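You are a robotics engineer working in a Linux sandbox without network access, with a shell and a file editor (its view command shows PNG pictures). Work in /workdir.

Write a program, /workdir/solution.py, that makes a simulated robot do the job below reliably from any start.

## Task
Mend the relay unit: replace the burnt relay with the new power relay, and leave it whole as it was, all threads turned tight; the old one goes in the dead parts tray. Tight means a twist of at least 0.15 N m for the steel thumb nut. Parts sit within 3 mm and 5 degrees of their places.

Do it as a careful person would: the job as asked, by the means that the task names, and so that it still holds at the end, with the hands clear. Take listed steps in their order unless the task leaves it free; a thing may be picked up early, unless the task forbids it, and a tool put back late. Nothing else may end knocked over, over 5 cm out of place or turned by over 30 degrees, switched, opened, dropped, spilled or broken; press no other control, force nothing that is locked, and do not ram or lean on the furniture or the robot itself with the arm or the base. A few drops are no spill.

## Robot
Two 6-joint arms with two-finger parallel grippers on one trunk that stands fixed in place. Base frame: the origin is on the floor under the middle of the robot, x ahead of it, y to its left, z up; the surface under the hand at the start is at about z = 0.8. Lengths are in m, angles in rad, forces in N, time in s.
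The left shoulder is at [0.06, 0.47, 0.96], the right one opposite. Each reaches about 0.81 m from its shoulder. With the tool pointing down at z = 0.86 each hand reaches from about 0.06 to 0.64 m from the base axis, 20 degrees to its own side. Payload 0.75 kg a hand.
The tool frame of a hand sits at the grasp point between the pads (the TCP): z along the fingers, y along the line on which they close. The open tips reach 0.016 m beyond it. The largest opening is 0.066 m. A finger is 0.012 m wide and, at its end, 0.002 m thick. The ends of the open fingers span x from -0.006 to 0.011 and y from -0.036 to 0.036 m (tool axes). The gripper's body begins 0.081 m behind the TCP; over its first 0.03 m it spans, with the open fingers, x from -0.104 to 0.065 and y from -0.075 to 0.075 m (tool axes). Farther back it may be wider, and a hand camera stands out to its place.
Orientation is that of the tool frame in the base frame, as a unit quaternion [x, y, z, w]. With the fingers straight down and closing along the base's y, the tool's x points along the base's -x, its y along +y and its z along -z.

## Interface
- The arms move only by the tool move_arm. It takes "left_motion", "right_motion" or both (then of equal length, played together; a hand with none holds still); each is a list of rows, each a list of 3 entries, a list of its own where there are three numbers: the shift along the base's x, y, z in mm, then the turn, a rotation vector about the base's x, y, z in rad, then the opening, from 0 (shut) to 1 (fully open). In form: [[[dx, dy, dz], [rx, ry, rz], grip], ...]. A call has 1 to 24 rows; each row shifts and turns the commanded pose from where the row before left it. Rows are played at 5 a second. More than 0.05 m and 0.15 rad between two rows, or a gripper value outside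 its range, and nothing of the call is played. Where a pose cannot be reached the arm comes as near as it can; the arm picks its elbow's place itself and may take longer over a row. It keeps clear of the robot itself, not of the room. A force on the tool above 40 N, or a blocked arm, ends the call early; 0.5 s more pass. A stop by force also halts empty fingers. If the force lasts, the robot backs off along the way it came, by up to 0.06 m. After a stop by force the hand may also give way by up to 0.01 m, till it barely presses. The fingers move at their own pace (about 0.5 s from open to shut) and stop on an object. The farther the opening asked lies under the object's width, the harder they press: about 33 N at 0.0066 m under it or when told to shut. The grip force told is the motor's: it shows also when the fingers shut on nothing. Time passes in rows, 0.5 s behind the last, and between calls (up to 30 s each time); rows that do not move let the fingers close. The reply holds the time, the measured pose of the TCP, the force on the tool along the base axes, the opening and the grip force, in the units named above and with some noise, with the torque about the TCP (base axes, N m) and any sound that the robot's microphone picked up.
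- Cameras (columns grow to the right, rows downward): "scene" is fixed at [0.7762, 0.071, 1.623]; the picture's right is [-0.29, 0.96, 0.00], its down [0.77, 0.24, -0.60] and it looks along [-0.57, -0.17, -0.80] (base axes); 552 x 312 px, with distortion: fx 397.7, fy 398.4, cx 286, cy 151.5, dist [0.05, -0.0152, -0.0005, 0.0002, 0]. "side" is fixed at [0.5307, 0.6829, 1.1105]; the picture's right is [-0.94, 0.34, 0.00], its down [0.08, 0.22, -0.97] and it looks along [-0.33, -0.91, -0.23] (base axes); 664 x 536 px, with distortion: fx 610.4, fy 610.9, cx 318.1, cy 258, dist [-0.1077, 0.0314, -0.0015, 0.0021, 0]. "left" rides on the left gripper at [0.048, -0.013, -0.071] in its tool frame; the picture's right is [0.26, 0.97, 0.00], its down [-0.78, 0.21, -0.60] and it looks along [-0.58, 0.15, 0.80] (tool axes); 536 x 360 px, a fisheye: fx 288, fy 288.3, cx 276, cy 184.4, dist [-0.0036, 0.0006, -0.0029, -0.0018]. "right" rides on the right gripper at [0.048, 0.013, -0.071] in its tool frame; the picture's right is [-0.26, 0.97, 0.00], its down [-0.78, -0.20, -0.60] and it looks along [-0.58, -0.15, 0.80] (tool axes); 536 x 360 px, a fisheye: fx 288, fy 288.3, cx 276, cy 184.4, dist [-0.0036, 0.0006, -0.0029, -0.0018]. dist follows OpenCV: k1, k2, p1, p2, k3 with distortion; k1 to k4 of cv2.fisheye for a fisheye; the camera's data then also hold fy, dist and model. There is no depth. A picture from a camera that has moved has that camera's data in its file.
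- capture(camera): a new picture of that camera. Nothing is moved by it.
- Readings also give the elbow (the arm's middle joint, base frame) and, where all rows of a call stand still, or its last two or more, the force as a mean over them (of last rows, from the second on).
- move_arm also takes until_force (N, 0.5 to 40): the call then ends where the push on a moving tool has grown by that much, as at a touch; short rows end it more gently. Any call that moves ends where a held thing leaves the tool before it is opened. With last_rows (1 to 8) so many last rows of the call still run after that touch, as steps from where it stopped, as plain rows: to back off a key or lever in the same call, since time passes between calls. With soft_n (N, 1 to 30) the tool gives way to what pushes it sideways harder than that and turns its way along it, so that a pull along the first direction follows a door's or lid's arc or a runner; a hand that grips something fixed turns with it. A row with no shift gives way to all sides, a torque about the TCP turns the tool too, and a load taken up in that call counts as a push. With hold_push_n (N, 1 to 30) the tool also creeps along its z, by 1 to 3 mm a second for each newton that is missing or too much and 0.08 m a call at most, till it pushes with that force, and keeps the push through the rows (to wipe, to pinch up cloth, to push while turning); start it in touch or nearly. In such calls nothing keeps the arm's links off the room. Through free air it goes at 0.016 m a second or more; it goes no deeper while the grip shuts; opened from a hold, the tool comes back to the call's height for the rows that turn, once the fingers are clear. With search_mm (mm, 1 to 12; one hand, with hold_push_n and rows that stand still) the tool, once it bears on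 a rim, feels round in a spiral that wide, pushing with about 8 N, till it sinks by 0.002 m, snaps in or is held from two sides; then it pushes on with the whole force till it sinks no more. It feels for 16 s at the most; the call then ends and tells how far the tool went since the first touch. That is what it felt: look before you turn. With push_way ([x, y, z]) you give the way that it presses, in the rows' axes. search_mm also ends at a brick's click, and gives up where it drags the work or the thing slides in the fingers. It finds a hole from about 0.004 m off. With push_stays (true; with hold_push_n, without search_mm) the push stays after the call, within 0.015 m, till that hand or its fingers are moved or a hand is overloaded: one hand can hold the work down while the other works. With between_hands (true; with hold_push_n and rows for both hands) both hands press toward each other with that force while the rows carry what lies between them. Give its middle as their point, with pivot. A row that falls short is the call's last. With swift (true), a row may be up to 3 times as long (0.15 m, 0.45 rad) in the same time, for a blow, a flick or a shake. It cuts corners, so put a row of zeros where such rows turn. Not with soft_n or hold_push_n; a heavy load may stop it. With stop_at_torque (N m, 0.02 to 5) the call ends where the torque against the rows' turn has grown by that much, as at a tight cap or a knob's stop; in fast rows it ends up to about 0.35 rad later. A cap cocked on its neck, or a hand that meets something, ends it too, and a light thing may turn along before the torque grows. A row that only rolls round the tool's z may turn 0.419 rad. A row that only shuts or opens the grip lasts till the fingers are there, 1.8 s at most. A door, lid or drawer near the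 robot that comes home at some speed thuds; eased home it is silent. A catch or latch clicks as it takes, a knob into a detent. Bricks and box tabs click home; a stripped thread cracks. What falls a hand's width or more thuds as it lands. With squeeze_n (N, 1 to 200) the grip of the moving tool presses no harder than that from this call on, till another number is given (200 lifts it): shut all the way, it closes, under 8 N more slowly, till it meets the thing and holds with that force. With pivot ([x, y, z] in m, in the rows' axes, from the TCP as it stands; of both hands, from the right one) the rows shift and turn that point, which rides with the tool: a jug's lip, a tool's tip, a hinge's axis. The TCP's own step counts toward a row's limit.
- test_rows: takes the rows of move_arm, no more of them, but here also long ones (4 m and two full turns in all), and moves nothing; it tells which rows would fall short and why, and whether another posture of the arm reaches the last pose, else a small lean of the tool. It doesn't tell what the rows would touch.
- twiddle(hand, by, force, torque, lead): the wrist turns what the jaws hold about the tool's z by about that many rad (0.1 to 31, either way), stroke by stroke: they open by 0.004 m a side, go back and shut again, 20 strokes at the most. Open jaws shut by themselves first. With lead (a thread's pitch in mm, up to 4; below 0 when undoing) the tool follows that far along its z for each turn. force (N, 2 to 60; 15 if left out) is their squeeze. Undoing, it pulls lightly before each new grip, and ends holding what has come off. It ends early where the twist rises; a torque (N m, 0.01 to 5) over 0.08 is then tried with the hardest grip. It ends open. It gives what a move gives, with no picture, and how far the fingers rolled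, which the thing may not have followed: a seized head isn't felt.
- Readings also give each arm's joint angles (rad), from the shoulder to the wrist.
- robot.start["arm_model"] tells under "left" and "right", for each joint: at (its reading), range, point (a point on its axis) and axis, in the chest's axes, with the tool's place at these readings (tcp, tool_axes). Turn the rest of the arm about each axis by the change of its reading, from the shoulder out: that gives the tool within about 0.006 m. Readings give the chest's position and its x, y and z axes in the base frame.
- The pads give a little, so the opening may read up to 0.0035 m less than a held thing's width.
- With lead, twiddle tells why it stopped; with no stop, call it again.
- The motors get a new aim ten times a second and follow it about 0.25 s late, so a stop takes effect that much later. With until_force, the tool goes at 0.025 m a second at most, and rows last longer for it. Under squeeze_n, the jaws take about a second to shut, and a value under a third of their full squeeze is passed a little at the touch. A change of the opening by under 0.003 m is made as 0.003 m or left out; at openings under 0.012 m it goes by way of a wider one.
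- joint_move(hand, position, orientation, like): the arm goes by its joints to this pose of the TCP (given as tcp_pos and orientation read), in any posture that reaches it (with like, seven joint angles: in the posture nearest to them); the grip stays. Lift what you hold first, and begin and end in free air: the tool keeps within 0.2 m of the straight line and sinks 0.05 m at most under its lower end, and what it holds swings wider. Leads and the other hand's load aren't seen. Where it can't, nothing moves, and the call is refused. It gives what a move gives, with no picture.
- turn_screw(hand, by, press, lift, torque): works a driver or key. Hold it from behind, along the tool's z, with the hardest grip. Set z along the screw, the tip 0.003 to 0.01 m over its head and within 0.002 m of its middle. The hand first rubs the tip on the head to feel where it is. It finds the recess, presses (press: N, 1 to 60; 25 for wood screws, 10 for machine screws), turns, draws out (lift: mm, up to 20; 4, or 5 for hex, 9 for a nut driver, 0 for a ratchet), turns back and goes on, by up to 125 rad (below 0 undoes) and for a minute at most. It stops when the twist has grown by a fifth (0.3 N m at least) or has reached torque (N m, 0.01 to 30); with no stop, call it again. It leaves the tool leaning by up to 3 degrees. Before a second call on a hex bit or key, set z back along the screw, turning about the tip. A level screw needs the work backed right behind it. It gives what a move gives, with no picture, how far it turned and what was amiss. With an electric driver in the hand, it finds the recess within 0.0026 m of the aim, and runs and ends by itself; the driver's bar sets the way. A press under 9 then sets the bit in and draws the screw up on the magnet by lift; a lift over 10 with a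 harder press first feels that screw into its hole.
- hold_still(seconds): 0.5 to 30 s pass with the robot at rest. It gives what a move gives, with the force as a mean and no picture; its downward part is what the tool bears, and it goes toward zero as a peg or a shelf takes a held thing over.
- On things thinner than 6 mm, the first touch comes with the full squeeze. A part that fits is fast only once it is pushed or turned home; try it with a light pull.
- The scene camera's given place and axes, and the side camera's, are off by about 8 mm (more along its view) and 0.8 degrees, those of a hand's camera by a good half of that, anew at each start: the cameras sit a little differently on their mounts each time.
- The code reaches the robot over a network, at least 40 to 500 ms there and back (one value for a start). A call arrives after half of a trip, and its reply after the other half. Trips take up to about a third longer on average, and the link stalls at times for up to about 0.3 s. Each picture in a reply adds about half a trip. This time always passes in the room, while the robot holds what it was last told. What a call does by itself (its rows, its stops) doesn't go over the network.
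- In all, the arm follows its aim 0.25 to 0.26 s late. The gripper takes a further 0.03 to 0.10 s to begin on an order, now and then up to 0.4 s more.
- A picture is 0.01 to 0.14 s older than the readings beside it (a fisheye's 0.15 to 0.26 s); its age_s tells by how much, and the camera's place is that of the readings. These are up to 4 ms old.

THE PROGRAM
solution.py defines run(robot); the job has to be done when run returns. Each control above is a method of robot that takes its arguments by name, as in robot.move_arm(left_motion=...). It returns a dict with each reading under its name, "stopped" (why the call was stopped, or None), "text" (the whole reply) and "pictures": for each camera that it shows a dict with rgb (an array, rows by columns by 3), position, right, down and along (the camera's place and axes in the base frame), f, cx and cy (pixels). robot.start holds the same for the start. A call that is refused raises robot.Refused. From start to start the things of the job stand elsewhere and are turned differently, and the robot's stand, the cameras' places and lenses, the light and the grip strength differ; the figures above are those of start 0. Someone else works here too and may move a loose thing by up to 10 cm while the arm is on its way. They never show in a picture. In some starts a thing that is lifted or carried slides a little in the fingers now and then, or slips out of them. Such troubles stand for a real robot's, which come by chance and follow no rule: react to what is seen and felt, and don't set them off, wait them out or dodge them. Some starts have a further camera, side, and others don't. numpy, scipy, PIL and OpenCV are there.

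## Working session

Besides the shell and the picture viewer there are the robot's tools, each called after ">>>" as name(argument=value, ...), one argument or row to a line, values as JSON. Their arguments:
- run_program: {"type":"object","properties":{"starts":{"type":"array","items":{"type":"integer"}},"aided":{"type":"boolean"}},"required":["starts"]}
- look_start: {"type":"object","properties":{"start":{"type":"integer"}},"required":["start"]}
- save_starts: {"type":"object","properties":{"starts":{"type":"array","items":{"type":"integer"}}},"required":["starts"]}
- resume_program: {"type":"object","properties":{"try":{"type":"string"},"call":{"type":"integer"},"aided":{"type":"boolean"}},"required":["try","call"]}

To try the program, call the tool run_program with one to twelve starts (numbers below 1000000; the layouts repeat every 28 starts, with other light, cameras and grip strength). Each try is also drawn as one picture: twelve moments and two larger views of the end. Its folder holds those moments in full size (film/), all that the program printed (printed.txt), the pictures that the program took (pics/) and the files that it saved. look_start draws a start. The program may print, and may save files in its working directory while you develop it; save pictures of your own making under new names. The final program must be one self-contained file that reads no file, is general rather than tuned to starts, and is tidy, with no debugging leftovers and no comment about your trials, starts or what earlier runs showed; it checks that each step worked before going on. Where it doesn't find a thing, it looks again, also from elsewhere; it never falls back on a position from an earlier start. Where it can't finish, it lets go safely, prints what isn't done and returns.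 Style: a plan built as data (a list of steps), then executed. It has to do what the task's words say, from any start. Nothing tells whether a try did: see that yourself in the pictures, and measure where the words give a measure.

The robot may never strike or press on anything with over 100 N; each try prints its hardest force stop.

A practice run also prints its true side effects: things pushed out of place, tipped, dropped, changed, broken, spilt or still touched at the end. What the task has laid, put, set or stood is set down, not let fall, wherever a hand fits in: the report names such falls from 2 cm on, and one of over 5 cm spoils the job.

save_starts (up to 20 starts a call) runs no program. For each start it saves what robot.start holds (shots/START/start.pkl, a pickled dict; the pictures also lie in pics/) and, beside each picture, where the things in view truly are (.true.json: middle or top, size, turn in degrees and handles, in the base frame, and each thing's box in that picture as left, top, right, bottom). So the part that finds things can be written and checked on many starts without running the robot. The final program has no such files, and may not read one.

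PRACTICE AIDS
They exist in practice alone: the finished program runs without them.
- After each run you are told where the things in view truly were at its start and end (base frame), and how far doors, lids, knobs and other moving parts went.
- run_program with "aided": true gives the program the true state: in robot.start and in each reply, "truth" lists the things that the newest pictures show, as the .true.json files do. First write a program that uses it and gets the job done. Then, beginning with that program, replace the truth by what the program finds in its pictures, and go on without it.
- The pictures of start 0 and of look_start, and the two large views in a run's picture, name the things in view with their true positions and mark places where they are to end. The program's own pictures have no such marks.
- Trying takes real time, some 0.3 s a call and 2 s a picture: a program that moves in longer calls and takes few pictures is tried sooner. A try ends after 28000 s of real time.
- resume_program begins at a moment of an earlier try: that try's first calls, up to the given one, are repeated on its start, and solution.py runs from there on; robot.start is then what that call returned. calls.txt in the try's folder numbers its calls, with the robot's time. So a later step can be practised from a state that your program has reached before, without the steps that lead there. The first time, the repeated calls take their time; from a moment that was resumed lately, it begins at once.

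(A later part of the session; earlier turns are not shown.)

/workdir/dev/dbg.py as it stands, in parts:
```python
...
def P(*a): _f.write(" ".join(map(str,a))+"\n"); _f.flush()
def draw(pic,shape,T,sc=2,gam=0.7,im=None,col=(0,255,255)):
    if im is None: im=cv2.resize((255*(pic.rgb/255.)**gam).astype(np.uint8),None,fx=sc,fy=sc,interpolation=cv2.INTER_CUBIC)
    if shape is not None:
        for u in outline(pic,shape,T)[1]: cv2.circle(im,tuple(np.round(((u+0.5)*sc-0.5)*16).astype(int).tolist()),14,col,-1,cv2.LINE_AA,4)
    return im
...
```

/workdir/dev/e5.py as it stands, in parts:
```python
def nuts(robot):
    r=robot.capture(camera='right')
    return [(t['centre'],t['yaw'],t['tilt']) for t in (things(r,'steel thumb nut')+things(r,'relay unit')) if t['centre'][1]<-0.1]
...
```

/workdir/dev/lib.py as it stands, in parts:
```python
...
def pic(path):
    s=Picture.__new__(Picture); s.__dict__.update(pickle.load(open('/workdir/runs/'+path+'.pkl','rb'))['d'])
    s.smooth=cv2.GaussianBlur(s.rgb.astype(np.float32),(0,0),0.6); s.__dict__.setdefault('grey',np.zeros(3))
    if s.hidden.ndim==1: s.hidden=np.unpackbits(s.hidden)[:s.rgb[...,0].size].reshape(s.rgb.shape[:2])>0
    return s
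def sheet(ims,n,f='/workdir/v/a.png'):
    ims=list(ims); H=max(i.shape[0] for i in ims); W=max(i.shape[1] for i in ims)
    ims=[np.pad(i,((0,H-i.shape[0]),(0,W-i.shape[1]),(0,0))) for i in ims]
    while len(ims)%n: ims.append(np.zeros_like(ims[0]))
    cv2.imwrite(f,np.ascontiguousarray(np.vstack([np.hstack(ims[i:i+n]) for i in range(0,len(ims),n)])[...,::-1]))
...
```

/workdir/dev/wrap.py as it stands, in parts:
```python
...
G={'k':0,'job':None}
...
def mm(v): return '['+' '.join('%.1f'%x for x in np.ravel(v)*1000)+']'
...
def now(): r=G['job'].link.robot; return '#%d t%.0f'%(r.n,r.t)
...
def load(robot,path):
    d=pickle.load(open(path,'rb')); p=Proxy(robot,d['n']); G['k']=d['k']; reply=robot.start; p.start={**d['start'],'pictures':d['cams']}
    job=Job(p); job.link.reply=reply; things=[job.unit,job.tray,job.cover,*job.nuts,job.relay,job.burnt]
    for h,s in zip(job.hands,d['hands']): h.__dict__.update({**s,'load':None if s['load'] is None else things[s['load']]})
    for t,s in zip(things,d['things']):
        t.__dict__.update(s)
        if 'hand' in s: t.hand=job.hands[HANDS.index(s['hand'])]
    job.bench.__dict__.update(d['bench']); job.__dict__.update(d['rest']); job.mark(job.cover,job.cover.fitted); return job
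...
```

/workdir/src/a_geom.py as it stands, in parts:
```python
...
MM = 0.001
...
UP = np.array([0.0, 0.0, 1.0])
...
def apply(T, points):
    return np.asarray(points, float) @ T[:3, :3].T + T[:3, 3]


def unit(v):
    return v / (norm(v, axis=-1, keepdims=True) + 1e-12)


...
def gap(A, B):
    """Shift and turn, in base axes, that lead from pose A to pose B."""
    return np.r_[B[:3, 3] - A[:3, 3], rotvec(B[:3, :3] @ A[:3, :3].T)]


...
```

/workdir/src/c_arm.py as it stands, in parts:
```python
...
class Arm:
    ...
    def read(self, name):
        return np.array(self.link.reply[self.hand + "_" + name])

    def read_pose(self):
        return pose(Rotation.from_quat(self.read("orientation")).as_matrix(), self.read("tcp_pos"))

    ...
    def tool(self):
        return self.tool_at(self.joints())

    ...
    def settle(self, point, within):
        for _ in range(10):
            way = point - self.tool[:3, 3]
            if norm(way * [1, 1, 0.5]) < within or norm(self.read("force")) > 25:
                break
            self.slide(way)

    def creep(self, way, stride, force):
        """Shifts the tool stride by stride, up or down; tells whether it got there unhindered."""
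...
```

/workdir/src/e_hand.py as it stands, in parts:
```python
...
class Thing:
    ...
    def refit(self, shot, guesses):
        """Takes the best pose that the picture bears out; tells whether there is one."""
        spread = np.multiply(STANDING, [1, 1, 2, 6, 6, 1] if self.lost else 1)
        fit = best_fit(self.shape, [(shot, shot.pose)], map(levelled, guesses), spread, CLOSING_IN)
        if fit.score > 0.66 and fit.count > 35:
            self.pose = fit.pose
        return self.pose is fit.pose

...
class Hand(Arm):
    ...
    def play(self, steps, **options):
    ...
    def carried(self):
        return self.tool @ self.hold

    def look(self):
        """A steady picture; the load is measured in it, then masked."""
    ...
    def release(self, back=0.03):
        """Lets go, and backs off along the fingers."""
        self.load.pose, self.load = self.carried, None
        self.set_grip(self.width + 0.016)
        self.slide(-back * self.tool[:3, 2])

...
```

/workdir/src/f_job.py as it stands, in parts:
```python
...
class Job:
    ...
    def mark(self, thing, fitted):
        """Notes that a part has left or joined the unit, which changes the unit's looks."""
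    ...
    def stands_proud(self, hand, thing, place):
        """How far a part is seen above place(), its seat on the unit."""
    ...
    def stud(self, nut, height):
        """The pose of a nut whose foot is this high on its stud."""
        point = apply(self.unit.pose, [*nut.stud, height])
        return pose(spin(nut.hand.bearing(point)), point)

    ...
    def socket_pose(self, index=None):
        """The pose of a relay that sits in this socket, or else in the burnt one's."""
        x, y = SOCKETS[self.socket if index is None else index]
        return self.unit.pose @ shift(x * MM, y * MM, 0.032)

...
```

```bash
cd /workdir && for r in runs/03[0-3]_start*; do echo == $r; awk '/STEP 9 /,/STEP 10 /' $r/log.txt | grep -A12 -m1 -B2 "lined" | cut -c1-190 | awk '/STEP 10/{exit} {print}' | head -9; done 2>/dev/null
```

```text
== runs/030_start0
== runs/030_start10
== runs/030_start15
== runs/030_start4
== runs/031_start0
== runs/031_start10
== runs/031_start15
   look p051 new relay dhold [0.0 -0.0 -0.1 -0.1 -0.9 0.1] hold [0.7 -0.7 46.6] fit 0.94/149 T[289 -111 868 y-98.0 t2]
   see p051 relay unit OK 0.90/237 d [0.0 0.2 -0.0 0.2 -0.1 -0.4] at [319.6 -110.9 800.0] -97.9 T[317 -116 849 y-98.0 t0]
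  lined [0.2 -0.1 -0.1 13.5 -14.3 -2.6] #450 t662
   !! #464 t677 ['heard: snap']
   creep r [-0.0 -0.0 -16.0] False went [0.7 -0.5 -11.4] F [-0.7 -6.2 29.7] #467 t680
  seated [2.0 0.4 0.4 9.5 -7.9 -6.1] #467 t680
  release right new relay [293.6 -106.5 832.3] z [1.6 8.5 1000.0] #470 t684
   see p052 relay unit OK 0.83/369 d [-0.1 0.2 0.3 0.8 0.5 0.6] at [319.5 -110.8 800.2] -97.9 T[317 -116 849 y-98.0 t0]
  proud new relay 0.8 0.97/244 T[290 -111 855 y-98.0 t2]
== runs/032_start0
== runs/032_start10
== runs/032_start17
== runs/032_start4
== runs/033_start0
   look p066 new relay dhold [0.0 -0.3 -0.1 5.0 -0.8 -1.4] hold [-0.1 -0.0 47.7] fit 0.96/153 T[350 -69 868 y-114.0 t1]
   see p066 relay unit OK 0.91/236 d [0.0 0.4 -0.1 0.5 0.4 -0.3] at [378.6 -82.8 800.0] -114.2 T[374 -81 849 y-114.0 t0]
  lined [-0.1 0.4 0.1 10.1 -2.0 -5.8] #567 t948
   creep r [-0.0 -0.0 -16.0] False went [0.3 1.4 -8.4] F [-3.1 -3.9 26.7] #582 t966
   creep r [0.0 0.0 8.2] False went [-1.5 -1.5 5.4] F [ 0.4  0.3 -2.6] #589 t975
   look p067 new relay dhold [2.1 0.3 -0.3 -8.6 52.8 6.7] hold [2.0 0.3 47.4] fit 0.93/150 T[348 -70 864 y-114.0 t5]
   creep r [-0.0 -0.0 -16.0] False went [0.1 0.8 -8.3] F [-6.6 -6.8 27.3] #610 t1000
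   creep r [0.0 0.0 8.2] False went [0.5 0.4 0.4] F [ -6.1  -7.8 -12.5] #616 t1007
   look p068 new relay dhold [1.4 -0.3 -0.3 5.4 32.9 4.0] hold [3.4 0.0 47.1] fit 0.92/151 T[350 -68 859 y-114.0 t6]
== runs/033_start10
   look p077 new relay dhold [-0.1 -0.1 0.2 2.4 1.3 -0.6] hold [-0.8 1.1 47.4] fit 0.93/154 T[409 -41 867 y-68.0 t1]
   see p077 relay unit OK 0.87/206 d [0.0 0.5 -0.3 2.1 0.6 -0.6] at [438.1 -28.9 799.8] -68.4 T[432 -31 849 y-69.0 t0]
  lined [-0.1 0.2 0.4 6.6 -3.5 -11.6] #587 t948
   creep r [-0.0 -0.0 -16.0] False went [0.6 0.3 -3.6] F [ 0.3 -3.4 27.5] #602 t965
   creep r [0.0 0.0 3.0] False went [-1.8 -0.3 -1.3] F [-5.5 -5.9  2.1] #606 t970
   look p078 new relay dhold [0.0 0.3 -0.4 -8.5 -2.2 -4.9] hold [-0.7 1.4 47.0] fit 0.87/142 T[407 -41 863 y-68.0 t0]
   creep r [-0.0 -0.0 -16.0] False went [-0.9 1.1 -2.7] F [-7.4 -5.  26.6] #632 t998
   creep r [0.0 0.0 5.4] False went [-0.0 0.8 -2.4] F [-9.8 -6.8 -3.8] #637 t1004
   look p079 new relay dhold [-0.1 0.0 -0.3 -3.2 -2.4 11.9] hold [-0.9 1.4 46.7] fit 0.85/142 T[407 -41 859 y-68.0 t1]
== runs/033_start17
   look p066 new relay dhold [-0.1 0.0 0.1 -0.2 0.9 -0.6] hold [-0.4 -0.5 48.3] fit 0.89/141 T[401 -51 868 y-57.0 t0]
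   see p066 relay unit OK 0.85/198 d [-0.1 0.4 -0.1 2.3 0.4 -1.1] at [430.6 -35.9 800.2] -57.2 T[424 -36 849 y-57.0 t0]
  lined [0.1 0.4 -0.7 8.2 -3.6 -6.1] #517 t791
   creep r [-0.0 -0.0 -16.0] False went [0.7 0.3 -2.8] F [ 3.1  0.7 23.6] #533 t807
   creep r [0.0 0.0 3.3] False went [-1.7 -0.4 -1.9] F [-5.8 -6.7 -0.2] #537 t811
   look p067 new relay dhold [0.0 1.1 -0.4 -29.7 0.3 3.1] hold [-0.4 0.6 47.8] fit 0.87/141 T[400 -51 862 y-57.0 t1]
   creep r [-0.0 -0.0 -16.0] False went [0.3 0.7 -0.2] F [-0.1  1.7 27.3] #561 t835
   creep r [0.0 0.0 3.0] False went [-0.3 -0.1 -0.0] F [-7.2 -6.9  4. ] #565 t840
   look p068 new relay dhold [0.1 0.1 -0.2 -5.3 4.5 6.6] hold [-0.3 0.7 47.6] fit 0.88/144 T[402 -52 864 y-57.0 t1]
== runs/033_start4
   look p068 new relay dhold [0.0 -0.0 -0.0 1.5 0.4 0.7] hold [-0.4 0.1 47.1] fit 0.95/151 T[457 -150 868 y-70.0 t1]
   see p068 relay unit OK 0.89/236 d [-0.0 0.2 -0.1 0.5 -0.4 -0.1] at [492.0 -151.2 800.4] -70.8 T[485 -141 849 y-70.0 t0]
  lined [0.2 0.0 0.2 8.9 -13.3 5.8] #546 t792
   !! #560 t806 ['heard: snap']
   creep r [-0.0 -0.0 -16.0] False went [1.0 -0.6 -12.3] F [-5.5 -7.8 28. ] #563 t809
  seated [2.6 0.1 -0.8 12.1 -23.0 -8.2] #563 t809
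  release right new relay [467.5 -160.5 831.6] z [-12.8 -2.1 999.9] #566 t813
   see p069 relay unit OK 0.82/403 d [1.0 -0.2 -0.1 -2.3 1.5 -0.5] at [493.0 -151.4 800.3] -70.9 T[485 -141 849 y-70.0 t0]
  proud new relay 0.1 1.00/208 T[459 -151 855 y-70.0 t0]
```

```bash
cd /workdir && sed -n 566,592p runs/033_start0/calls.txt | cut -c1-260; ls runs/033_start0 | grep -v pkl
```

```text
566 947.8 s hold_still
567 948.1 s capture
568 949.5 s move_arm
569 950.8 s move_arm
570 952.0 s move_arm
571 953.2 s move_arm
572 954.4 s move_arm
573 955.6 s move_arm
574 956.8 s move_arm
575 958.0 s move_arm
576 959.2 s move_arm
577 960.5 s move_arm
578 961.6 s move_arm
579 962.9 s move_arm
580 964.1 s move_arm
581 965.3 s move_arm
582 966.5 s move_arm
583 967.7 s move_arm
584 968.9 s move_arm
585 970.1 s move_arm
586 971.3 s move_arm
587 972.6 s move_arm
588 973.8 s move_arm
589 975.0 s move_arm
590 976.3 s hold_still
591 976.6 s capture
592 978.0 s move_arm
calls.txt
film
film.png
log.txt
pics
printed.txt
solution.py
```

```bash
cd /workdir && cat > /tmp/v1.py <<'E'
exec(open('/workdir/dev/lib.py').read())
ims=[]
for n in ['033_start17/p066','033_start0/p114','033_start4/p085','033_start4/p086']:
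    s=pic(n); sh=None
    im=draw(s,None,None,2)
    ims.append(im[100:640,200:900])
sheet(ims,2)
E
python3 /tmp/v1.py; cat mk.sh
```

```text
#!/bin/bash
cd /workdir; cat src/[a-y]_*.py dev/dbg.py "$@" > solution.py; python3 -m py_compile solution.py
```

View /workdir/v/a.png

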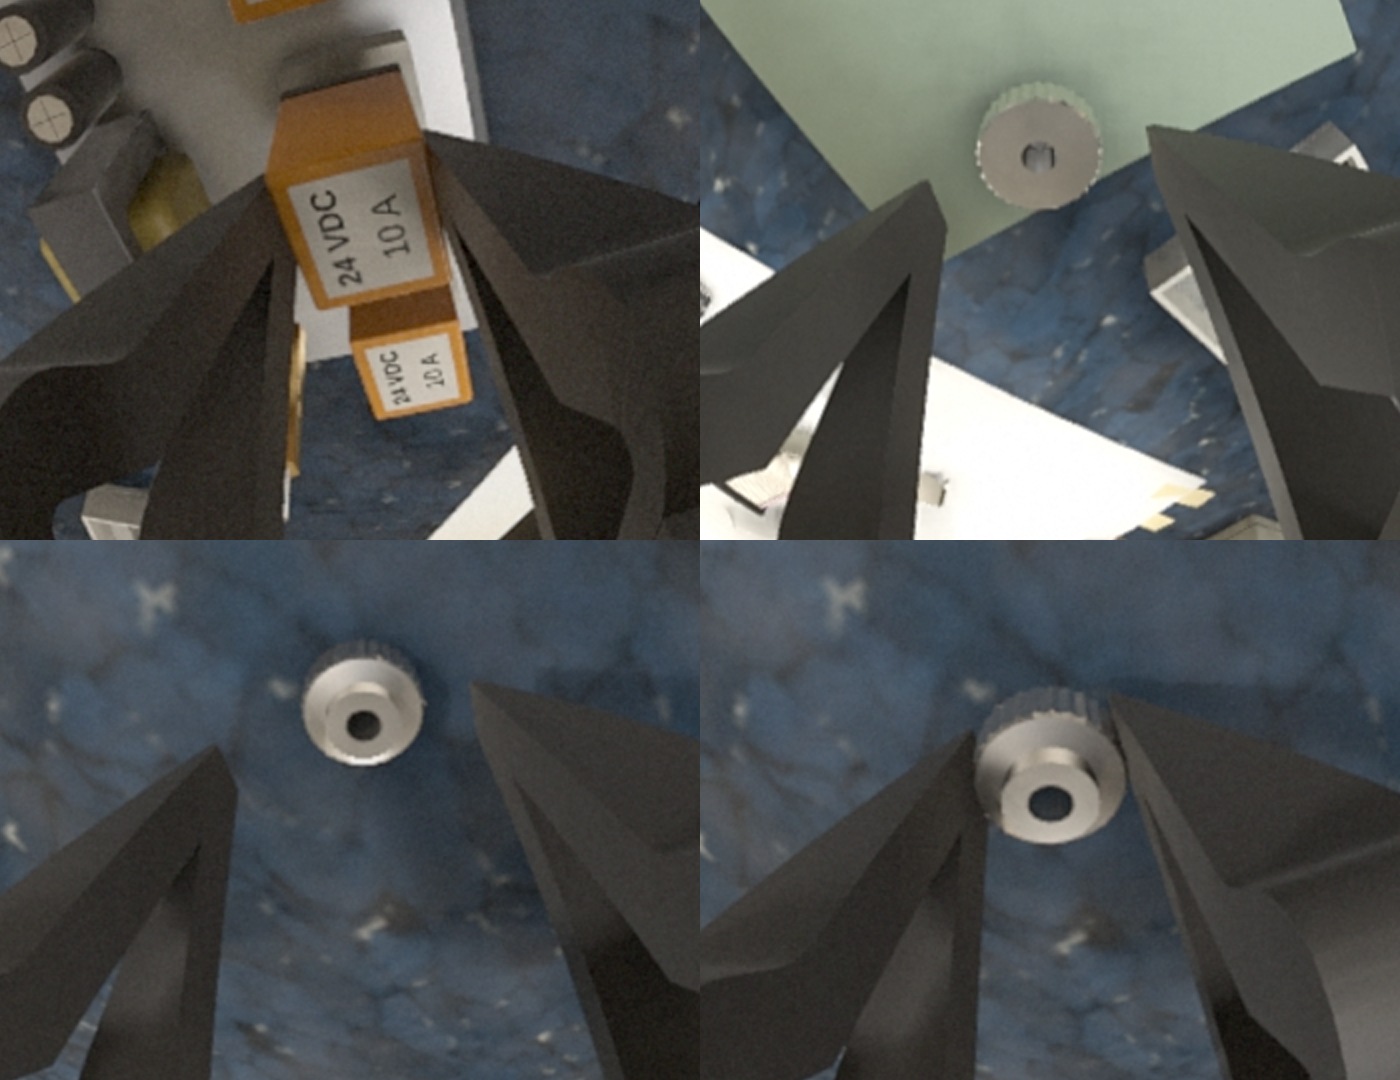

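```bash
cd /workdir && cat > dev/x_seat.py <<'E'

CASES={791:('033_start17','p066'),948:('033_start10','p077'),947:('033_start0','p066')}
def run(robot):
    t=robot.start['time']; P('time',t)
    name,p=CASES[min(CASES,key=lambda k:abs(k-t))]
    if abs(t-948)<3: name,p=('033_start0','p066') if robot.start['right_tcp_pos'][0]<0.38 else ('033_start10','p077')
    job=G['job']=load(robot,'/workdir/runs/%s/c09.pkl'%name)
    d=pickle.load(open('/workdir/runs/%s/%s.pkl'%(name,p),'rb'))['d']
    h=job.right; h.load,h.hold,h.grip,job.unit.pose=job.relay,d['hold'],0,d['fit']; h.axis=h.read_pose()[:3,2]; h.lag*=0
    place=job.socket_pose()
    h.settle(h.tool[:3,3]+apply(place,[*OFF,0.011])-h.carried[:3,3],0.0004)
    P('before',mm(gap(place,h.carried)),now())
    r=h.play(np.zeros((3,6)),hold_push_n=25,search_mm=3)
    P(r['text']); P('after',mm(gap(place,h.carried)),now())
    h.look(); P('after',mm(gap(place,h.carried)),h.read('force'),now())
    h.release(0.04); job.mark(job.relay,True); job.stands_proud(h,job.relay,job.socket_pose)
OFF=(0,0)
E
./mk.sh dev/wrap.py dev/x_seat.py
```

```text
(no output)
```

>>> resume_program(
  try="033_start17",
  call=517,
  aided=true,
)

```text
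start 17: the program ran to its end; ended at 822 s after 12 calls; force stops 0; side effects: none; picture: runs/034_start17/film.png
truly, at the start (base frame, m): relay unit middle [0.428, -0.031, 0.849], turned -57.0 degrees; unit cover middle [0.428, -0.031, 0.864], turned -57.0 degrees; power relay middle [0.491, -0.249, 0.82], turned -45.0 degrees; steel thumb nut middle [0.4, 0.034, 0.892], turned -57.0 degrees; steel thumb nut middle [0.476, -0.083, 0.892], turned -57.0 degrees; dead parts tray top [0.411, 0.266, 0.804], turned -79.0 degrees; dead parts tray middle [0.411, 0.266, 0.812], turned -79.0 degrees; relay holder middle [0.496, -0.202, 0.814], turned -87.0 degrees; jumper board middle [0.617, 0.117, 0.811], turned -73.0 degrees; edge connector adapter middle [0.6, 0.051, 0.804], turned -95.0 degrees; 20-pin memory chip marked 006 middle [0.604, 0.0, 0.805], turned -102.0 degrees; 20-pin memory chip marked 005 middle [0.614, -0.001, 0.805], turned -112.0 degrees; tin signal modulator middle [0.628, -0.093, 0.813], turned -98.0 degrees; clear relay middle [0.648, 0.042, 0.812], turned -83.0 degrees
truly, at the end (base frame, m): relay unit middle [0.424, -0.036, 0.849], turned -57.0 degrees; unit cover middle [0.428, -0.577, 0.84], turned -91.0 degrees; power relay middle [0.374, -0.011, 0.855], turned -57.0 degrees; power relay middle [0.4, -0.051, 0.858], turned -57.0 degrees; power relay middle [0.426, -0.091, 0.855], turned -57.0 degrees; steel thumb nut middle [0.496, 0.421, 0.807], turned 31.0 degrees; steel thumb nut middle [0.342, -0.264, 0.807], turned -24.0 degrees; burnt relay middle [0.404, 0.267, 0.816], turned -121.0 degrees; dead parts tray top [0.411, 0.266, 0.804], turned -79.0 degrees; relay holder middle [0.496, -0.202, 0.814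], turned -87.0 degrees; 20-pin memory chip marked 006 middle [0.604, 0.0, 0.805], turned -102.0 degrees; 20-pin memory chip marked 005 middle [0.614, -0.001, 0.805], turned -112.0 degrees; edge connector adapter middle [0.6, 0.051, 0.804], turned -95.0 degrees; tin signal modulator middle [0.628, -0.093, 0.813], turned -98.0 degrees; 16-pin memory chip middle [0.628, -0.004, 0.805], turned -98.0 degrees; red wire middle [0.631, -0.117, 0.803]
truly, parts that move: cell tester load key slides from 0 (shut) to 2 (open) mm: -0 at the start, -0 to -0 on the way, -0 at the end; cell contact slider slides from 0 (shut) to 7 (open) mm: 0 at the start, 0 to 0 on the way, 0 at the end; sprung cell contact slides from 0 (shut) to 4 (open) mm: -0 at the start, -0 to -0 on the way, -0 at the end; chip tester power switch slides from 0 (shut) to 12 (open) mm: 0 at the start, 0 to 0 on the way, 0 at the end; test socket lid turns from 0 (shut) to 105 (open) degrees: -0 at the start, -0 to -0 on the way, -0 at the end
```

```bash
cd /workdir && cat runs/034_start17/log.txt | grep -v "^left_\|^chest" | cut -c1-330; tail -14 runs/034_start17/calls.txt; grep -n "plug in" -A14 runs/033_start17/log.txt | tail -5 | cut -c1-200
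```

```text
time 790.7
before [0.4 0.4 11.0 -2.9 0.7 7.0] #471 t793
   !! #472 t810 ['the right tool went since the first touch: [-0.0006, -0.0006, -0.0049]']
time: 810.2
right_tcp_pos: [0.4034, -0.0563, 0.8827]
right_orientation: [0.883, -0.469, -0.011, 0.014]
right_force: [6.0, 8.1, 9.9]
right_mean force: [-0.33, 0.06, 10.71]
right_wrist_torque: [-0.06, 0.01, -0.33]
right_gripper_width: 0.0227
right_grip_force: 32.5
right_joint angles: [0.873, 0.756, 0.0, 0.998, 0.016, 1.417, -1.297]
right_elbow: [0.2199, -0.2789, 1.137]
right joints allow a turn about the tool's z of: [4.363, -1.745]
the right tool went since the first touch: [-0.0006, -0.0006, -0.0049]
after [-0.2 0.2 3.6 7.6 -5.0 13.1] #472 t810
   look p056 new relay dhold [-0.2 0.9 -0.4 -25.3 -4.4 3.1] hold [-0.6 0.4 47.9] fit 0.86/138 T[400 -51 858 y-57.0 t1]
after [-1.1 -0.2 4.0 -1.7 20.3 10.3] [6.6 8.5 9.9] #474 t811
  release right new relay [405.9 -51.3 836.1] z [18.7 2.3 999.8] #476 t815
   see p057 relay unit OK 0.77/381 d [-0.5 -0.4 0.1 -1.1 -1.6 1.9] at [430.1 -36.2 800.3] -57.1 T[424 -36 849 y-57.0 t0]
  proud new relay 3.8 1.00/208 T[400 -51 858 y-57.0 t1]
516 790.6 s hold_still
517 790.7 s capture
518 791.8 s move_arm
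519 792.8 s move_arm
520 810.2 s move_arm
521 811.4 s hold_still
522 811.5 s capture
523 813.7 s move_arm
524 815.3 s move_arm
525 816.3 s move_arm
526 819.5 s move_arm
527 820.5 s move_arm
528 821.7 s hold_still
529 821.8 s capture
148-  lined [0.4 0.3 -0.3 19.3 -2.8 -9.8] #789 t1062
149-   creep r [-0.0 -0.0 -16.0] False went [0.9 0.2 -3.8] F [ 2.1 -0.4 27.1] #809 t1082
150-   creep r [0.0 0.0 3.5] False went [-1.2 -0.5 -1.0] F [-6.1 -7.5  1.5] #813 t1086
151-   look p080 new relay dhold [-0.5 0.5 -0.7 -16.4 -13.7 8.2] hold [1.3 1.0 47.5] fit 0.88/145 T[401 -50 863 y-57.0 t1]
152-   creep r [-0.0 -0.0 -16.0] False went [0.8 0.7 -0.8] F [ 1.4  1.  29. ] #840 t1113
```

```bash
cd /workdir && for s in 17 10; do awk '/STEP 9 /,/STEP 10 /' runs/033_start$s/log.txt | grep -B2 -A3 "snap" | cut -c1-200; done; cat > dev/x_seat.py <<'E'

CASES={791:('033_start17','p066'),948:('033_start10','p077'),947:('033_start0','p066')}
def run(robot):
    t=robot.start['time']; P('time',t)
    name,p=CASES[min(CASES,key=lambda k:abs(k-t))]
    if abs(t-948)<3: name,p=('033_start0','p066') if robot.start['right_tcp_pos'][0]<0.38 else ('033_start10','p077')
    job=G['job']=load(robot,'/workdir/runs/%s/c09.pkl'%name)
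    d=pickle.load(open('/workdir/runs/%s/%s.pkl'%(name,p),'rb'))['d']
    h=job.right; h.load,h.hold,h.grip,job.unit.pose=job.relay,d['hold'],0,d['fit']; h.axis=h.read_pose()[:3,2]; h.lag*=0
    place=job.socket_pose()
    h.settle(h.tool[:3,3]+apply(place,[*OFF,0.011])-h.carried[:3,3],0.0004)
    P('before',mm(gap(place,h.carried)),now())
    r=h.play(np.zeros((3,6)),hold_push_n=10,search_mm=3)
    P('after',mm(gap(place,h.carried)),h.read('force'),now())
    for k in range(22):
        r=h.play([np.r_[0,0,-0.002,0,0,0],np.zeros(6)],until_force=40) if 0 else h.play([np.r_[0,0,-0.002,0,0,0],np.zeros(6)])
        P('push',k,mm(gap(place,h.carried)),h.read('force'),h.read('wrist_torque'),now())
        if h.read('force')[2]>35 or 'snap' in r['text']: break
    h.look(); P('after',mm(gap(place,h.carried)),h.read('force'),now())
    h.play([np.r_[0,0,0.001*k,0,0,0],np.zeros(6)]);  P('after',mm(gap(place,h.carried)),h.read('force'),now())
    h.release(0.04); job.mark(job.relay,True); job.stands_proud(h,job.relay,job.socket_pose)
OFF=(0,0)
E
./mk.sh dev/wrap.py dev/x_seat.py
```

```text
   creep r [0.0 0.0 3.6] False went [-0.8 -0.5 0.2] F [-6.4 -6.5  3.1] #844 t1117
   look p081 new relay dhold [0.3 0.0 -0.8 -1.8 8.2 1.9] hold [1.6 1.0 46.8] fit 0.88/144 T[402 -52 864 y-57.0 t0]
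   !! #863 t1136 ['heard: snap']
   creep r [-0.0 -0.0 -16.0] False went [0.4 -0.1 -11.6] F [-2.4 -3.8 26.2] #865 t1138
  seated [0.1 0.9 -0.1 9.9 -6.1 -4.8] #865 t1138
  release right new relay [406.9 -50.3 831.9] z [3.2 1.9 1000.0] #868 t1143
   creep r [0.0 0.0 5.4] False went [-0.0 0.8 -2.4] F [-9.8 -6.8 -3.8] #637 t1004
   look p079 new relay dhold [-0.1 0.0 -0.3 -3.2 -2.4 11.9] hold [-0.9 1.4 46.7] fit 0.85/142 T[407 -41 859 y-68.0 t1]
   !! #664 t1034 ['heard: snap']
   creep r [-0.0 -0.0 -16.0] False went [-0.9 1.0 -10.3] F [-6.1 -4.8 22.6] #664 t1034
  seated [-1.3 1.9 -0.1 13.8 7.2 4.5] #664 t1034
  release right new relay [410.6 -37.5 831.7] z [14.5 -1.5 999.9] #667 t1039
```

>>> resume_program(
  try="033_start17",
  call=517,
  aided=false,
)

```text
start 17: the program ran to its end; ended at 832 s after 21 calls; force stops 0; side effects: none; picture: runs/035_start17/film.png
truly, at the start (base frame, m): relay unit middle [0.428, -0.031, 0.849], turned -57.0 degrees; unit cover middle [0.428, -0.031, 0.864], turned -57.0 degrees; power relay middle [0.491, -0.249, 0.82], turned -45.0 degrees; steel thumb nut middle [0.4, 0.034, 0.892], turned -57.0 degrees; steel thumb nut middle [0.476, -0.083, 0.892], turned -57.0 degrees; dead parts tray top [0.411, 0.266, 0.804], turned -79.0 degrees; dead parts tray middle [0.411, 0.266, 0.812], turned -79.0 degrees; relay holder middle [0.496, -0.202, 0.814], turned -87.0 degrees; jumper board middle [0.617, 0.117, 0.811], turned -73.0 degrees; edge connector adapter middle [0.6, 0.051, 0.804], turned -95.0 degrees; 20-pin memory chip marked 006 middle [0.604, 0.0, 0.805], turned -102.0 degrees; 20-pin memory chip marked 005 middle [0.614, -0.001, 0.805], turned -112.0 degrees; tin signal modulator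 middle [0.628, -0.093, 0.813], turned -98.0 degrees; clear relay middle [0.648, 0.042, 0.812], turned -83.0 degrees
truly, at the end (base frame, m): relay unit middle [0.424, -0.036, 0.849], turned -57.0 degrees; unit cover middle [0.428, -0.577, 0.84], turned -91.0 degrees; power relay middle [0.374, -0.01, 0.855], turned -57.0 degrees; power relay middle [0.401, -0.05, 0.855], turned -57.0 degrees; power relay middle [0.426, -0.091, 0.855], turned -57.0 degrees; steel thumb nut middle [0.496, 0.421, 0.807], turned 31.0 degrees; steel thumb nut middle [0.342, -0.264, 0.807], turned -24.0 degrees; burnt relay middle [0.404, 0.267, 0.816], turned -121.0 degrees; dead parts tray top [0.411, 0.266, 0.804], turned -79.0 degrees; relay holder middle [0.496, -0.202, 0.814], turned -87.0 degrees; 20-pin memory chip marked 006 middle [0.604, 0.0, 0.805], turned -102.0 degrees; 20-pin memory chip marked 005 middle [0.614, -0.001, 0.805], turned -112.0 degrees; edge connector adapter middle [0.6, 0.051, 0.804], turned -95.0 degrees; tin signal modulator middle [0.628, -0.093, 0.813], turned -98.0 degrees; 16-pin memory chip middle [0.628, -0.004, 0.805], turned -98.0 degrees; red wire middle [0.631, -0.117, 0.803]
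```

```bash
cd /workdir && cat runs/035_start17/log.txt | cut -c1-230
```

```text
time 790.7
before [0.1 0.0 11.4 -6.4 2.7 7.0] #471 t793
   !! #472 t810 ['the right tool went since the first touch: [0.0003, 0.0006, -0.0037]']
after [-0.1 0.5 3.9 -7.2 5.4 1.6] [-10.3 -13.3  12.8] #472 t810
push 0 [-0.1 0.5 3.9 -7.2 5.4 1.6] [ -7.7 -11.   14.8] [-0.28  0.27  0.08] #473 t811
push 1 [0.0 0.6 3.9 -7.2 5.4 1.6] [-4.8 -7.4 17. ] [-0.45  0.41  0.07] #474 t812
push 2 [0.0 0.6 3.8 -7.2 5.4 1.6] [-4.6 -6.8 20. ] [-0.51  0.52  0.01] #475 t814
push 3 [0.1 0.7 3.7 -7.2 5.4 1.6] [-5.1 -7.1 22.4] [-0.6   0.51  0.01] #476 t814
push 4 [0.4 0.7 3.6 -8.2 3.7 1.6] [-3.7 -5.7 24. ] [-0.67  0.55 -0.03] #477 t816
push 5 [0.5 1.0 3.5 -5.5 4.5 1.6] [-4.9 -6.3 23.9] [-0.67  0.53 -0.01] #478 t816
push 6 [0.8 1.4 3.5 -3.7 3.5 1.6] [-4.8 -5.9 26.9] [-0.74  0.58 -0.01] #479 t818
   !! #480 t819 ['heard: snap']
push 7 [0.8 1.1 -0.2 -4.7 1.8 -0.2] [ -8.1 -12.1  23.6] [-0.45  0.47 -0.03] #480 t819
   look p056 new relay dhold [0.1 1.6 -0.6 -43.3 1.2 8.2] hold [-0.3 1.1 47.6] fit 0.89/146 
after [-0.4 0.2 0.5 -29.4 37.5 -8.0] [ -9.1 -12.1  24.8] #482 t820
after [-0.5 0.2 0.5 -29.4 37.5 -8.0] [ -8.8 -11.1  17.5] #483 t821
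  release right new relay [406.5 -50.9 832.6] z [36.0 29.7 998.9] #485 t825
   see p057 relay unit OK 0.76/369 d [-0.1 -0.4 0.1 -1.5 -3.4 1.4] at [430.5 -36.3 800.3] -57.1 
  proud new relay 1.4 1.00/210 
```

```bash
cd /workdir && for r in runs/03[1-3]_start*; do for s in 10 11 13; do awk -v s="STEP $s " 'index($0,s)==1{f=1;next} /^STEP/{f=0} f' $r/log.txt | awk -v r=$r -v s=$s '/creep . \[-0.0 -0.0 -(14|22).0\]/{n++; w=w" "$10} END{if(n) print r,s,n,w}'; done; done; awk '/STEP 10 /,/STEP 12 /' runs/033_start10/log.txt | cut -c1-180
```

```text
runs/031_start15 10 1  -17.9]
runs/031_start15 11 2  -5.4] -12.0]
runs/031_start15 13 5  -4.8] -4.5] -5.4] -4.8] -11.4]
runs/033_start0 10 1  -18.9]
runs/033_start0 11 1  -12.0]
runs/033_start0 13 1  -12.6]
runs/033_start10 10 2  -2.1] -17.8]
runs/033_start10 11 1  -12.3]
runs/033_start10 13 1  -11.9]
runs/033_start17 10 2  -1.8] -18.5]
runs/033_start17 11 1  -12.3]
runs/033_start17 13 1  -10.3]
runs/033_start4 10 1  -19.0]
runs/033_start4 11 1  -10.8]
STEP 10 put the cover on #672 t1046
   see p081 relay unit OK 0.81/284 d [0.0 0.1 -0.6 0.5 10.5 7.1] at [437.7 -29.2 799.5] -68.0 T[433 -31 849 y-69.0 t0]
   see p082 relay unit OK 0.78/276 d [-0.0 0.4 -0.2 -9.5 -5.5 2.5] at [437.6 -28.8 799.3] -67.9 T[433 -31 849 y-69.0 t0]
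   see p083 cover OK 0.93/165 d [0.3 -0.5 -0.2 -0.7 12.1 -0.0] at [438.4 -576.9 776.4] -90.6 T[431 -578 840 y-91.0 t0]
   see p084 cover OK 0.88/159 d [0.2 -0.0 -0.3 -0.4 -1.3 -0.1] at [438.6 -576.9 776.1] -90.6 T[431 -578 840 y-91.0 t0]
   creep r [0.7 9.2 -22.6] True went [0.5 9.9 -23.4] F [ 0.3 -0.7  2.9] #694 t1075
  grasp right cover w 0.0124 f 32.6 hold [30.9 -0.4 99.8] moved [-0.5 0.0 -0.5] #695 t1076
   creep r [0.0 0.0 20.0] True went [0.4 -0.5 19.5] F [ 0.1 -0.6 -7. ] #698 t1080
   look p085 cover dhold [-0.7 1.1 -0.3 -1.8 -0.9 -2.3] hold [30.3 0.7 99.5] fit 0.91/113 T[431 -578 860 y-91.0 t1]
   look p086 cover dhold [0.1 0.3 0.1 -3.1 0.2 0.4] hold [30.4 0.9 99.6] fit 0.89/111 T[436 -30 952 y-69.0 t1]
   creep r [0.3 0.4 -22.4] True went [0.1 0.5 -22.7] F [6.  6.6 0.6] #711 t1099
   look p087 cover dhold [-0.0 -0.2 -0.0 2.2 -0.2 0.8] hold [30.3 0.8 99.6] fit 0.89/110 T[434 -29 924 y-69.0 t2]
   creep r [0.7 0.5 -19.5] True went [-0.1 0.2 -19.8] F [ 4.2  3.2 -1.5] #716 t1104
   look p088 cover dhold [0.1 -0.2 0.0 2.2 0.5 1.8] hold [30.4 0.6 99.6] fit 0.91/115 T[434 -29 904 y-69.0 t2]
   creep r [1.0 0.4 -18.7] True went [0.6 0.5 -19.1] F [4.8 4.2 0.9] #721 t1110
   look p089 cover dhold [0.1 0.0 -0.1 0.1 0.3 0.4] hold [30.5 0.6 99.5] fit 0.90/113 T[435 -29 884 y-69.0 t1]
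   creep r [-0.0 -0.0 -22.0] False went [-0.3 0.6 -2.1] F [7.9 8.8 6.3] #740 t1131
   creep r [0.0 0.0 2.0] True went [-1.3 -1.5 2.4] F [-10.2  -9.5  -3.1] #741 t1132
   look p090 cover dhold [0.1 -0.4 -0.1 5.1 1.9 2.1] hold [30.6 0.2 99.5] fit 0.90/113 T[434 -29 882 y-68.0 t1]
   creep r [-0.0 -0.0 -22.0] False went [-0.2 1.2 -17.8] F [6.8 6.5 8.6] #764 t1157
  seated [0.7 1.6 0.3 30.9 -24.4 -0.0] #764 t1157
  release right cover [438.3 -27.2 799.6] z [-23.1 -17.7 999.6] #766 t1161
STEP 11 put the right nut on #766 t1161
   see p091 thumb nut OK 0.84/74 d [-0.0 0.2 -0.2 -0.2 -3.2 0.0] at [535.7 -343.9 798.7] 14.8 T[529 -346 807 y-60.0 t0]
   see p092 thumb nut OK 0.89/77 d [0.2 -0.1 0.0 -0.7 -0.9 -0.0] at [535.9 -344.0 798.7] 14.9 T[529 -346 807 y-60.0 t0]
   creep r [-0.2 -0.2 -25.6] True went [-0.4 -0.3 -26.3] F [ 0.8 -0.3  2.1] #783 t1184
  grasp right thumb nut w 0.022 f 32.6 hold [-0.2 0.4 18.9] moved [-0.1 -0.2 -0.4] #784 t1185
   creep r [0.0 0.0 20.0] True went [-0.4 0.2 20.3] F [ 9.6  3.8 -3. ] #788 t1190
   look p093 thumb nut dhold [-0.6 -0.6 -0.2 4.6 -70.9 0.3] hold [-0.8 -0.2 18.7] fit 0.85/51 T[528 -347 828 y-60.0 t1]
   look p094 thumb nut dhold [0.2 -0.1 0.7 -1.1 73.3 -0.1] hold [-0.6 -0.3 19.4] fit 0.93/56 T[472 -90 933 y-32.0 t2]
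   see p094 relay unit OK 0.81/117 d [-1.2 -1.4 0.6 11.5 4.5 -8.4] at [436.5 -30.2 799.9] -68.3 T[433 -31 849 y-69.0 t0]
   look p095 thumb nut dhold [0.3 0.0 -0.3 -0.8 6.7 -0.0] hold [-0.3 -0.3 19.1] fit 0.92/54 T[469 -93 912 y-32.0 t0]
   see p095 relay unit OK 0.90/107 d [-0.2 0.6 0.1 6.2 -2.5 0.5] at [436.3 -29.6 800.1] -68.3 T[433 -31 849 y-69.0 t0]
   look p096 thumb nut dhold [-0.1 0.0 0.1 -1.6 -2.0 0.0] hold [-0.4 -0.2 19.1] fit 0.97/57 T[468 -93 911 y-32.0 t0]
   see p096 relay unit OK 0.91/106 d [0.1 -0.3 0.1 -4.3 0.7 -0.1] at [436.4 -29.9 800.2] -68.3 T[433 -31 849 y-69.0 t0]
  lined [-0.1 0.0 0.4 3.2 5.1 2.5] #808 t1212
   creep r [-0.0 -0.0 -14.0] False went [0.1 0.8 -12.3] F [12.2 13.1  3.4] #822 t1228
  seated [0.7 1.2 -1.7 19.1 -24.4 5.8] #822 t1228
  release right thumb nut [474.5 -89.3 889.4] z [-24.4 -19.2 999.5] #824 t1232
STEP 12 tighten the right nut #824 t1232
```

```bash
cd /workdir && cat > dev/x_seat.py <<'E'

def run(robot):
    name,c,p,what=CASE
    job=G['job']=load(robot,'/workdir/runs/%s/%s.pkl'%(name,c))
    d=pickle.load(open('/workdir/runs/%s/%s.pkl'%(name,p),'rb'))['d']
    h=job.right; h.hold,h.grip,job.unit.pose=d['hold'],0,d.get('fit',job.unit.pose); h.axis=h.read_pose()[:3,2]; h.lag*=0
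    h.load=job.nuts[1] if what=='nut' else job.cover if what=='cover' else job.relay
    place,clear={'nut':(lambda:job.stud(job.nuts[1],0.091),0.01),'cover':(lambda:job.unit.pose,0.018),'relay':(lambda:job.socket_pose(),0.012)}[what]
    for off in OFFS:
        P('--- off',off)
        h.settle(h.tool[:3,3]+apply(place(),[off[0]*MM,off[1]*MM,clear])-h.carried[:3,3],0.0004)
        h.creep(-UP*(clear+0.004),0.0025,5)
        P('before',mm(gap(place(),h.carried)),now())
        if h.carried[2,3]-place()[2,3]>0.0035:
            r=h.play(np.zeros((3,6)),hold_push_n=FORCE,search_mm=3)
            P('after',mm(gap(place(),h.carried)),h.read('force'),now())
        for _ in range(3):
            if h.creep(UP*(clear+0.001-(h.carried[2,3]-place()[2,3])),0.004,12): break
        s=h.look()
        if what!='cover': job.unit.refit(s,[job.unit.pose])
CASE=('033_start10','c11','p096','nut'); FORCE=6
OFFS=[(2,0),(-2,0),(0,2),(0,-2),(1.5,1.5),(-1,-1),(0,0)]
E
./mk.sh dev/wrap.py dev/x_seat.py
```

```text
(no output)
```

>>> resume_program(
  try="033_start10",
  call=808,
  aided=true,
)

```text
start 10: the program ran to its end; ended at 1381 s after 143 calls; force stops 0; side effects: ru nut is still touched; picture: runs/036_start10/film.png
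truly, at the start (base frame, m): relay unit middle [0.435, -0.028, 0.849], turned -70.0 degrees; unit cover middle [0.435, -0.028, 0.864], turned -70.0 degrees; power relay middle [0.396, -0.226, 0.814], turned 178.0 degrees; steel thumb nut middle [0.422, 0.042, 0.892], turned -70.0 degrees; steel thumb nut middle [0.471, -0.09, 0.892], turned -70.0 degrees; dead parts tray top [0.416, 0.193, 0.804], turned -94.0 degrees; dead parts tray middle [0.416, 0.193, 0.812], turned -94.0 degrees; relay holder middle [0.468, -0.243, 0.814], turned -76.0 degrees; jumper board middle [0.617, 0.067, 0.811], turned -73.0 degrees; edge connector adapter middle [0.6, 0.001, 0.804], turned -95.0 degrees; 20-pin memory chip marked 006 middle [0.604, -0.05, 0.805], turned -102.0 degrees; 20-pin memory chip marked 005 middle [0.614, -0.051, 0.805], turned -112.0 degrees; tin signal modulator middle [0.628, -0.143, 0.813], turned -98.0 degrees; 16-pin memory chip middle [0.628, -0.054, 0.805], turned -98.0 degrees; red wire middle [0.631, -0.167, 0.803]; orange wire middle [0.639, -0.166, 0.805]
truly, at the end (base frame, m): relay unit middle [0.431, -0.033, 0.849], turned -71.0 degrees; unit cover middle [0.431, -0.033, 0.864], turned -71.0 degrees; power relay middle [0.404, -0.042, 0.855], turned -71.0 degrees; steel thumb nut middle [0.499, 0.363, 0.807], turned 7.0 degrees; steel thumb nut middle [0.467, -0.099, 0.91], turned -33.0 degrees; burnt relay middle [0.406, 0.197, 0.816], turned -129.0 degrees; dead parts tray top [0.416, 0.193, 0.804], turned -94.0 degrees; relay holder middle [0.468, -0.243, 0.814], turned -76.0 degrees; 20-pin memory chip marked 006 middle [0.604, -0.05, 0.805], turned -102.0 degrees; 20-pin memory chip marked 005 middle [0.614, -0.051, 0.805], turned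 -112.0 degrees; tin signal modulator middle [0.628, -0.143, 0.813], turned -98.0 degrees; 16-pin memory chip middle [0.628, -0.054, 0.805], turned -98.0 degrees; edge connector adapter middle [0.6, 0.001, 0.804], turned -95.0 degrees; red wire middle [0.631, -0.167, 0.803]; orange wire middle [0.639, -0.166, 0.805]; slot cover middle [0.647, -0.078, 0.805], turned -59.0 degrees
truly, parts that move: cell contact slider slides from 0 (shut) to 7 (open) mm: 0 at the start, 0 to 0 on the way, 0 at the end; chip tester test key slides from 0 (shut) to 2 (open) mm: -0 at the start, -0 to -0 on the way, -0 at the end; chip tester power switch slides from 0 (shut) to 12 (open) mm: 0 at the start, 0 to 0 on the way, 0 at the end; test socket lid turns from 0 (shut) to 105 (open) degrees: -0 at the start, -0 to -0 on the way, -0 at the end
```

```bash
cd /workdir && cat runs/036_start10/log.txt | cut -c1-170
```

```text
--- off (2, 0)
   creep r [-0.0 -0.0 -14.0] False went [-0.8 -0.4 -6.6] F [4.7 5.7 8.6] #780 t1228
before [1.9 2.0 3.5 1.6 -11.8 -0.2] #780 t1228
   creep r [0.0 0.0 7.5] True went [0.5 0.4 8.7] F [-9.7 -9.4 -2.5] #783 t1232
   look p091 thumb nut dhold [0.2 0.0 -0.2 -0.3 7.4 -0.0] hold [-0.2 -0.2 18.9] fit 0.97/57 T[471 -91 913 y-32.0 t1]
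   see p091 relay unit OK 0.80/107 d [0.0 -0.0 0.1 1.8 -0.3 -2.1] at [436.4 -30.0 800.3] -68.4 T[433 -31 849 y-69.0 t0]
--- off (-2, 0)
   creep r [-0.0 -0.0 -14.0] False went [0.7 -0.1 -5.6] F [9.2 8.6 5.3] #799 t1249
before [-0.8 -1.6 5.1 -3.2 -6.2 -2.7] #799 t1249
   !! #800 t1254 ['the right tool went since the first touch: [0.0019, 0.003, -0.0068]', 'stopped in row 3 (right hand): it sank and bears again, or is held from two side
after [0.9 1.7 -1.7 7.5 -17.0 -2.8] [-1.8 -2.9 -1.1] #800 t1254
   creep r [0.0 0.0 12.7] True went [1.7 -1.5 12.6] F [-4.3 -4.2 -2.8] #803 t1257
   look p092 thumb nut dhold [-0.1 0.0 0.2 -2.7 17.3 -0.0] hold [-0.3 -0.2 19.2] fit 0.95/56 T[471 -93 911 y-32.0 t0]
   see p092 relay unit OK 0.86/108 d [-0.3 -0.0 -0.1 -1.6 1.4 1.0] at [436.2 -30.0 800.1] -68.4 T[433 -31 849 y-69.0 t0]
--- off (0, 2)
   creep r [-0.0 -0.0 -14.0] False went [1.6 -1.0 -11.8] F [12.5  8.   5.7] #818 t1274
before [0.4 0.9 -1.8 7.4 -19.9 -17.8] #818 t1274
   creep r [0.0 0.0 12.8] True went [-4.5 3.8 13.8] F [-10.5  -8.2  -2.8] #821 t1277
   look p093 thumb nut dhold [-0.4 -0.1 0.4 -1.8 8.4 0.0] hold [-0.6 -0.3 19.5] fit 0.93/56 T[464 -89 912 y-33.0 t0]
   see p093 relay unit OK 0.87/107 d [-0.5 -1.0 0.0 0.7 -1.9 -20.4] at [435.7 -31.0 800.2] -69.5 T[432 -32 849 y-70.0 t0]
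--- off (0, -2)
   creep r [-0.0 -0.0 -14.0] False went [0.1 0.3 -4.6] F [6.9 7.7 7.1] #835 t1293
before [1.4 -0.9 4.9 -1.8 -1.8 -3.1] #835 t1293
   !! #836 t1297 ['the right tool went since the first touch: [-0.0004, 0.0027, -0.007]', 'stopped in row 3 (right hand): it sank and bears again, or is held from two sid
after [1.2 1.9 -2.3 5.9 -5.2 -0.6] [-1.4 -1.6 -2.1] #836 t1297
   creep r [0.0 0.0 13.3] True went [0.6 0.7 14.2] F [-7.3 -5.3 -2.2] #839 t1300
   look p094 thumb nut dhold [0.2 0.1 -0.2 -1.2 5.1 0.0] hold [-0.4 -0.2 19.3] fit 0.95/57 T[468 -93 913 y-33.0 t0]
   see p094 relay unit OK 0.90/111 d [-0.0 0.5 0.1 6.0 0.5 -0.3] at [435.6 -30.6 800.3] -69.6 T[432 -32 849 y-70.0 t0]
--- off (1.5, 1.5)
   creep r [-0.0 -0.0 -14.0] False went [0.5 -0.6 -11.3] F [8.2 6.5 5.8] #853 t1316
before [0.9 1.7 -1.8 3.3 -0.6 -0.4] #853 t1316
   creep r [0.0 0.0 12.8] True went [-0.0 0.6 12.8] F [-7.2 -5.6 -2.7] #857 t1320
   look p095 thumb nut dhold [0.2 -0.0 -0.2 2.8 7.5 -0.2] hold [-0.2 -0.2 19.2] fit 0.93/56 T[467 -93 911 y-33.0 t0]
   see p095 relay unit OK 0.88/107 d [-0.3 -0.4 -0.2 -2.4 0.7 -1.3] at [435.4 -30.9 800.1] -69.6 T[431 -32 849 y-70.0 t0]
--- off (-1, -1)
   creep r [-0.0 -0.0 -14.0] False went [0.6 0.5 -3.9] F [8.3 6.3 5.7] #874 t1339
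before [0.1 -1.2 5.5 -1.3 1.8 -0.5] #874 t1339
   !! #875 t1344 ['the right tool went since the first touch: [0.0006, 0.0026, -0.0068]', 'stopped in row 3 (right hand): it sank and bears again, or is held from two sid
after [0.9 1.7 -1.3 5.4 -4.2 -0.6] [-7.4 -6.7 -4.1] #875 t1344
   creep r [0.0 0.0 12.3] True went [0.5 0.5 14.1] F [-8.1 -7.3 -2.9] #878 t1347
   look p096 thumb nut dhold [-0.2 -0.0 0.3 1.0 12.1 -0.2] hold [-0.3 -0.2 19.5] fit 0.93/56 T[467 -93 913 y-33.0 t0]
   see p096 relay unit OK 0.87/105 d [-0.1 -0.2 -0.2 -2.7 -0.6 -1.7] at [435.3 -31.1 799.9] -69.7 T[431 -32 849 y-70.0 t0]
--- off (0, 0)
   creep r [-0.0 -0.0 -14.0] False went [0.3 0.9 -11.4] F [14.2 14.4  4.8] #903 t1375
before [0.7 1.2 -1.5 22.8 -20.2 3.4] #903 t1375
   creep r [0.0 0.0 12.5] True went [0.3 -4.3 11.9] F [-9.6 -9.1 -1.9] #907 t1379
   look p097 thumb nut dhold [-0.1 0.1 -0.3 -0.0 28.1 -0.2] hold [-0.5 -0.1 19.2] fit 0.89/54 T[466 -99 910 y-33.0 t1]
   see p097 relay unit OK 0.88/107 d [-0.4 -0.7 0.2 0.6 -0.9 -10.2] at [434.9 -31.8 800.1] -70.3 T[431 -33 849 y-71.0 t0]
```

```bash
cd /workdir && sed -i "s/^CASE=.*/CASE=('033_start10','c10','p089','cover'); FORCE=6/; s/hold_push_n=FORCE,search_mm=3/hold_push_n=FORCE,search_mm=3,push_way=[0,0,-1]/; s/d.get('fit',job.unit.pose)/d.get('fit',pickle.load(open('\/workdir\/runs\/033_start10\/p082.pkl','rb'))['d']['fit'])/; s/^OFFS=.*/OFFS=[(0,0),(2,0),(-1.5,0),(0,-1.5),(0,2.5)]/" dev/x_seat.py && ./mk.sh dev/wrap.py dev/x_seat.py
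```

```text
(no output)
```

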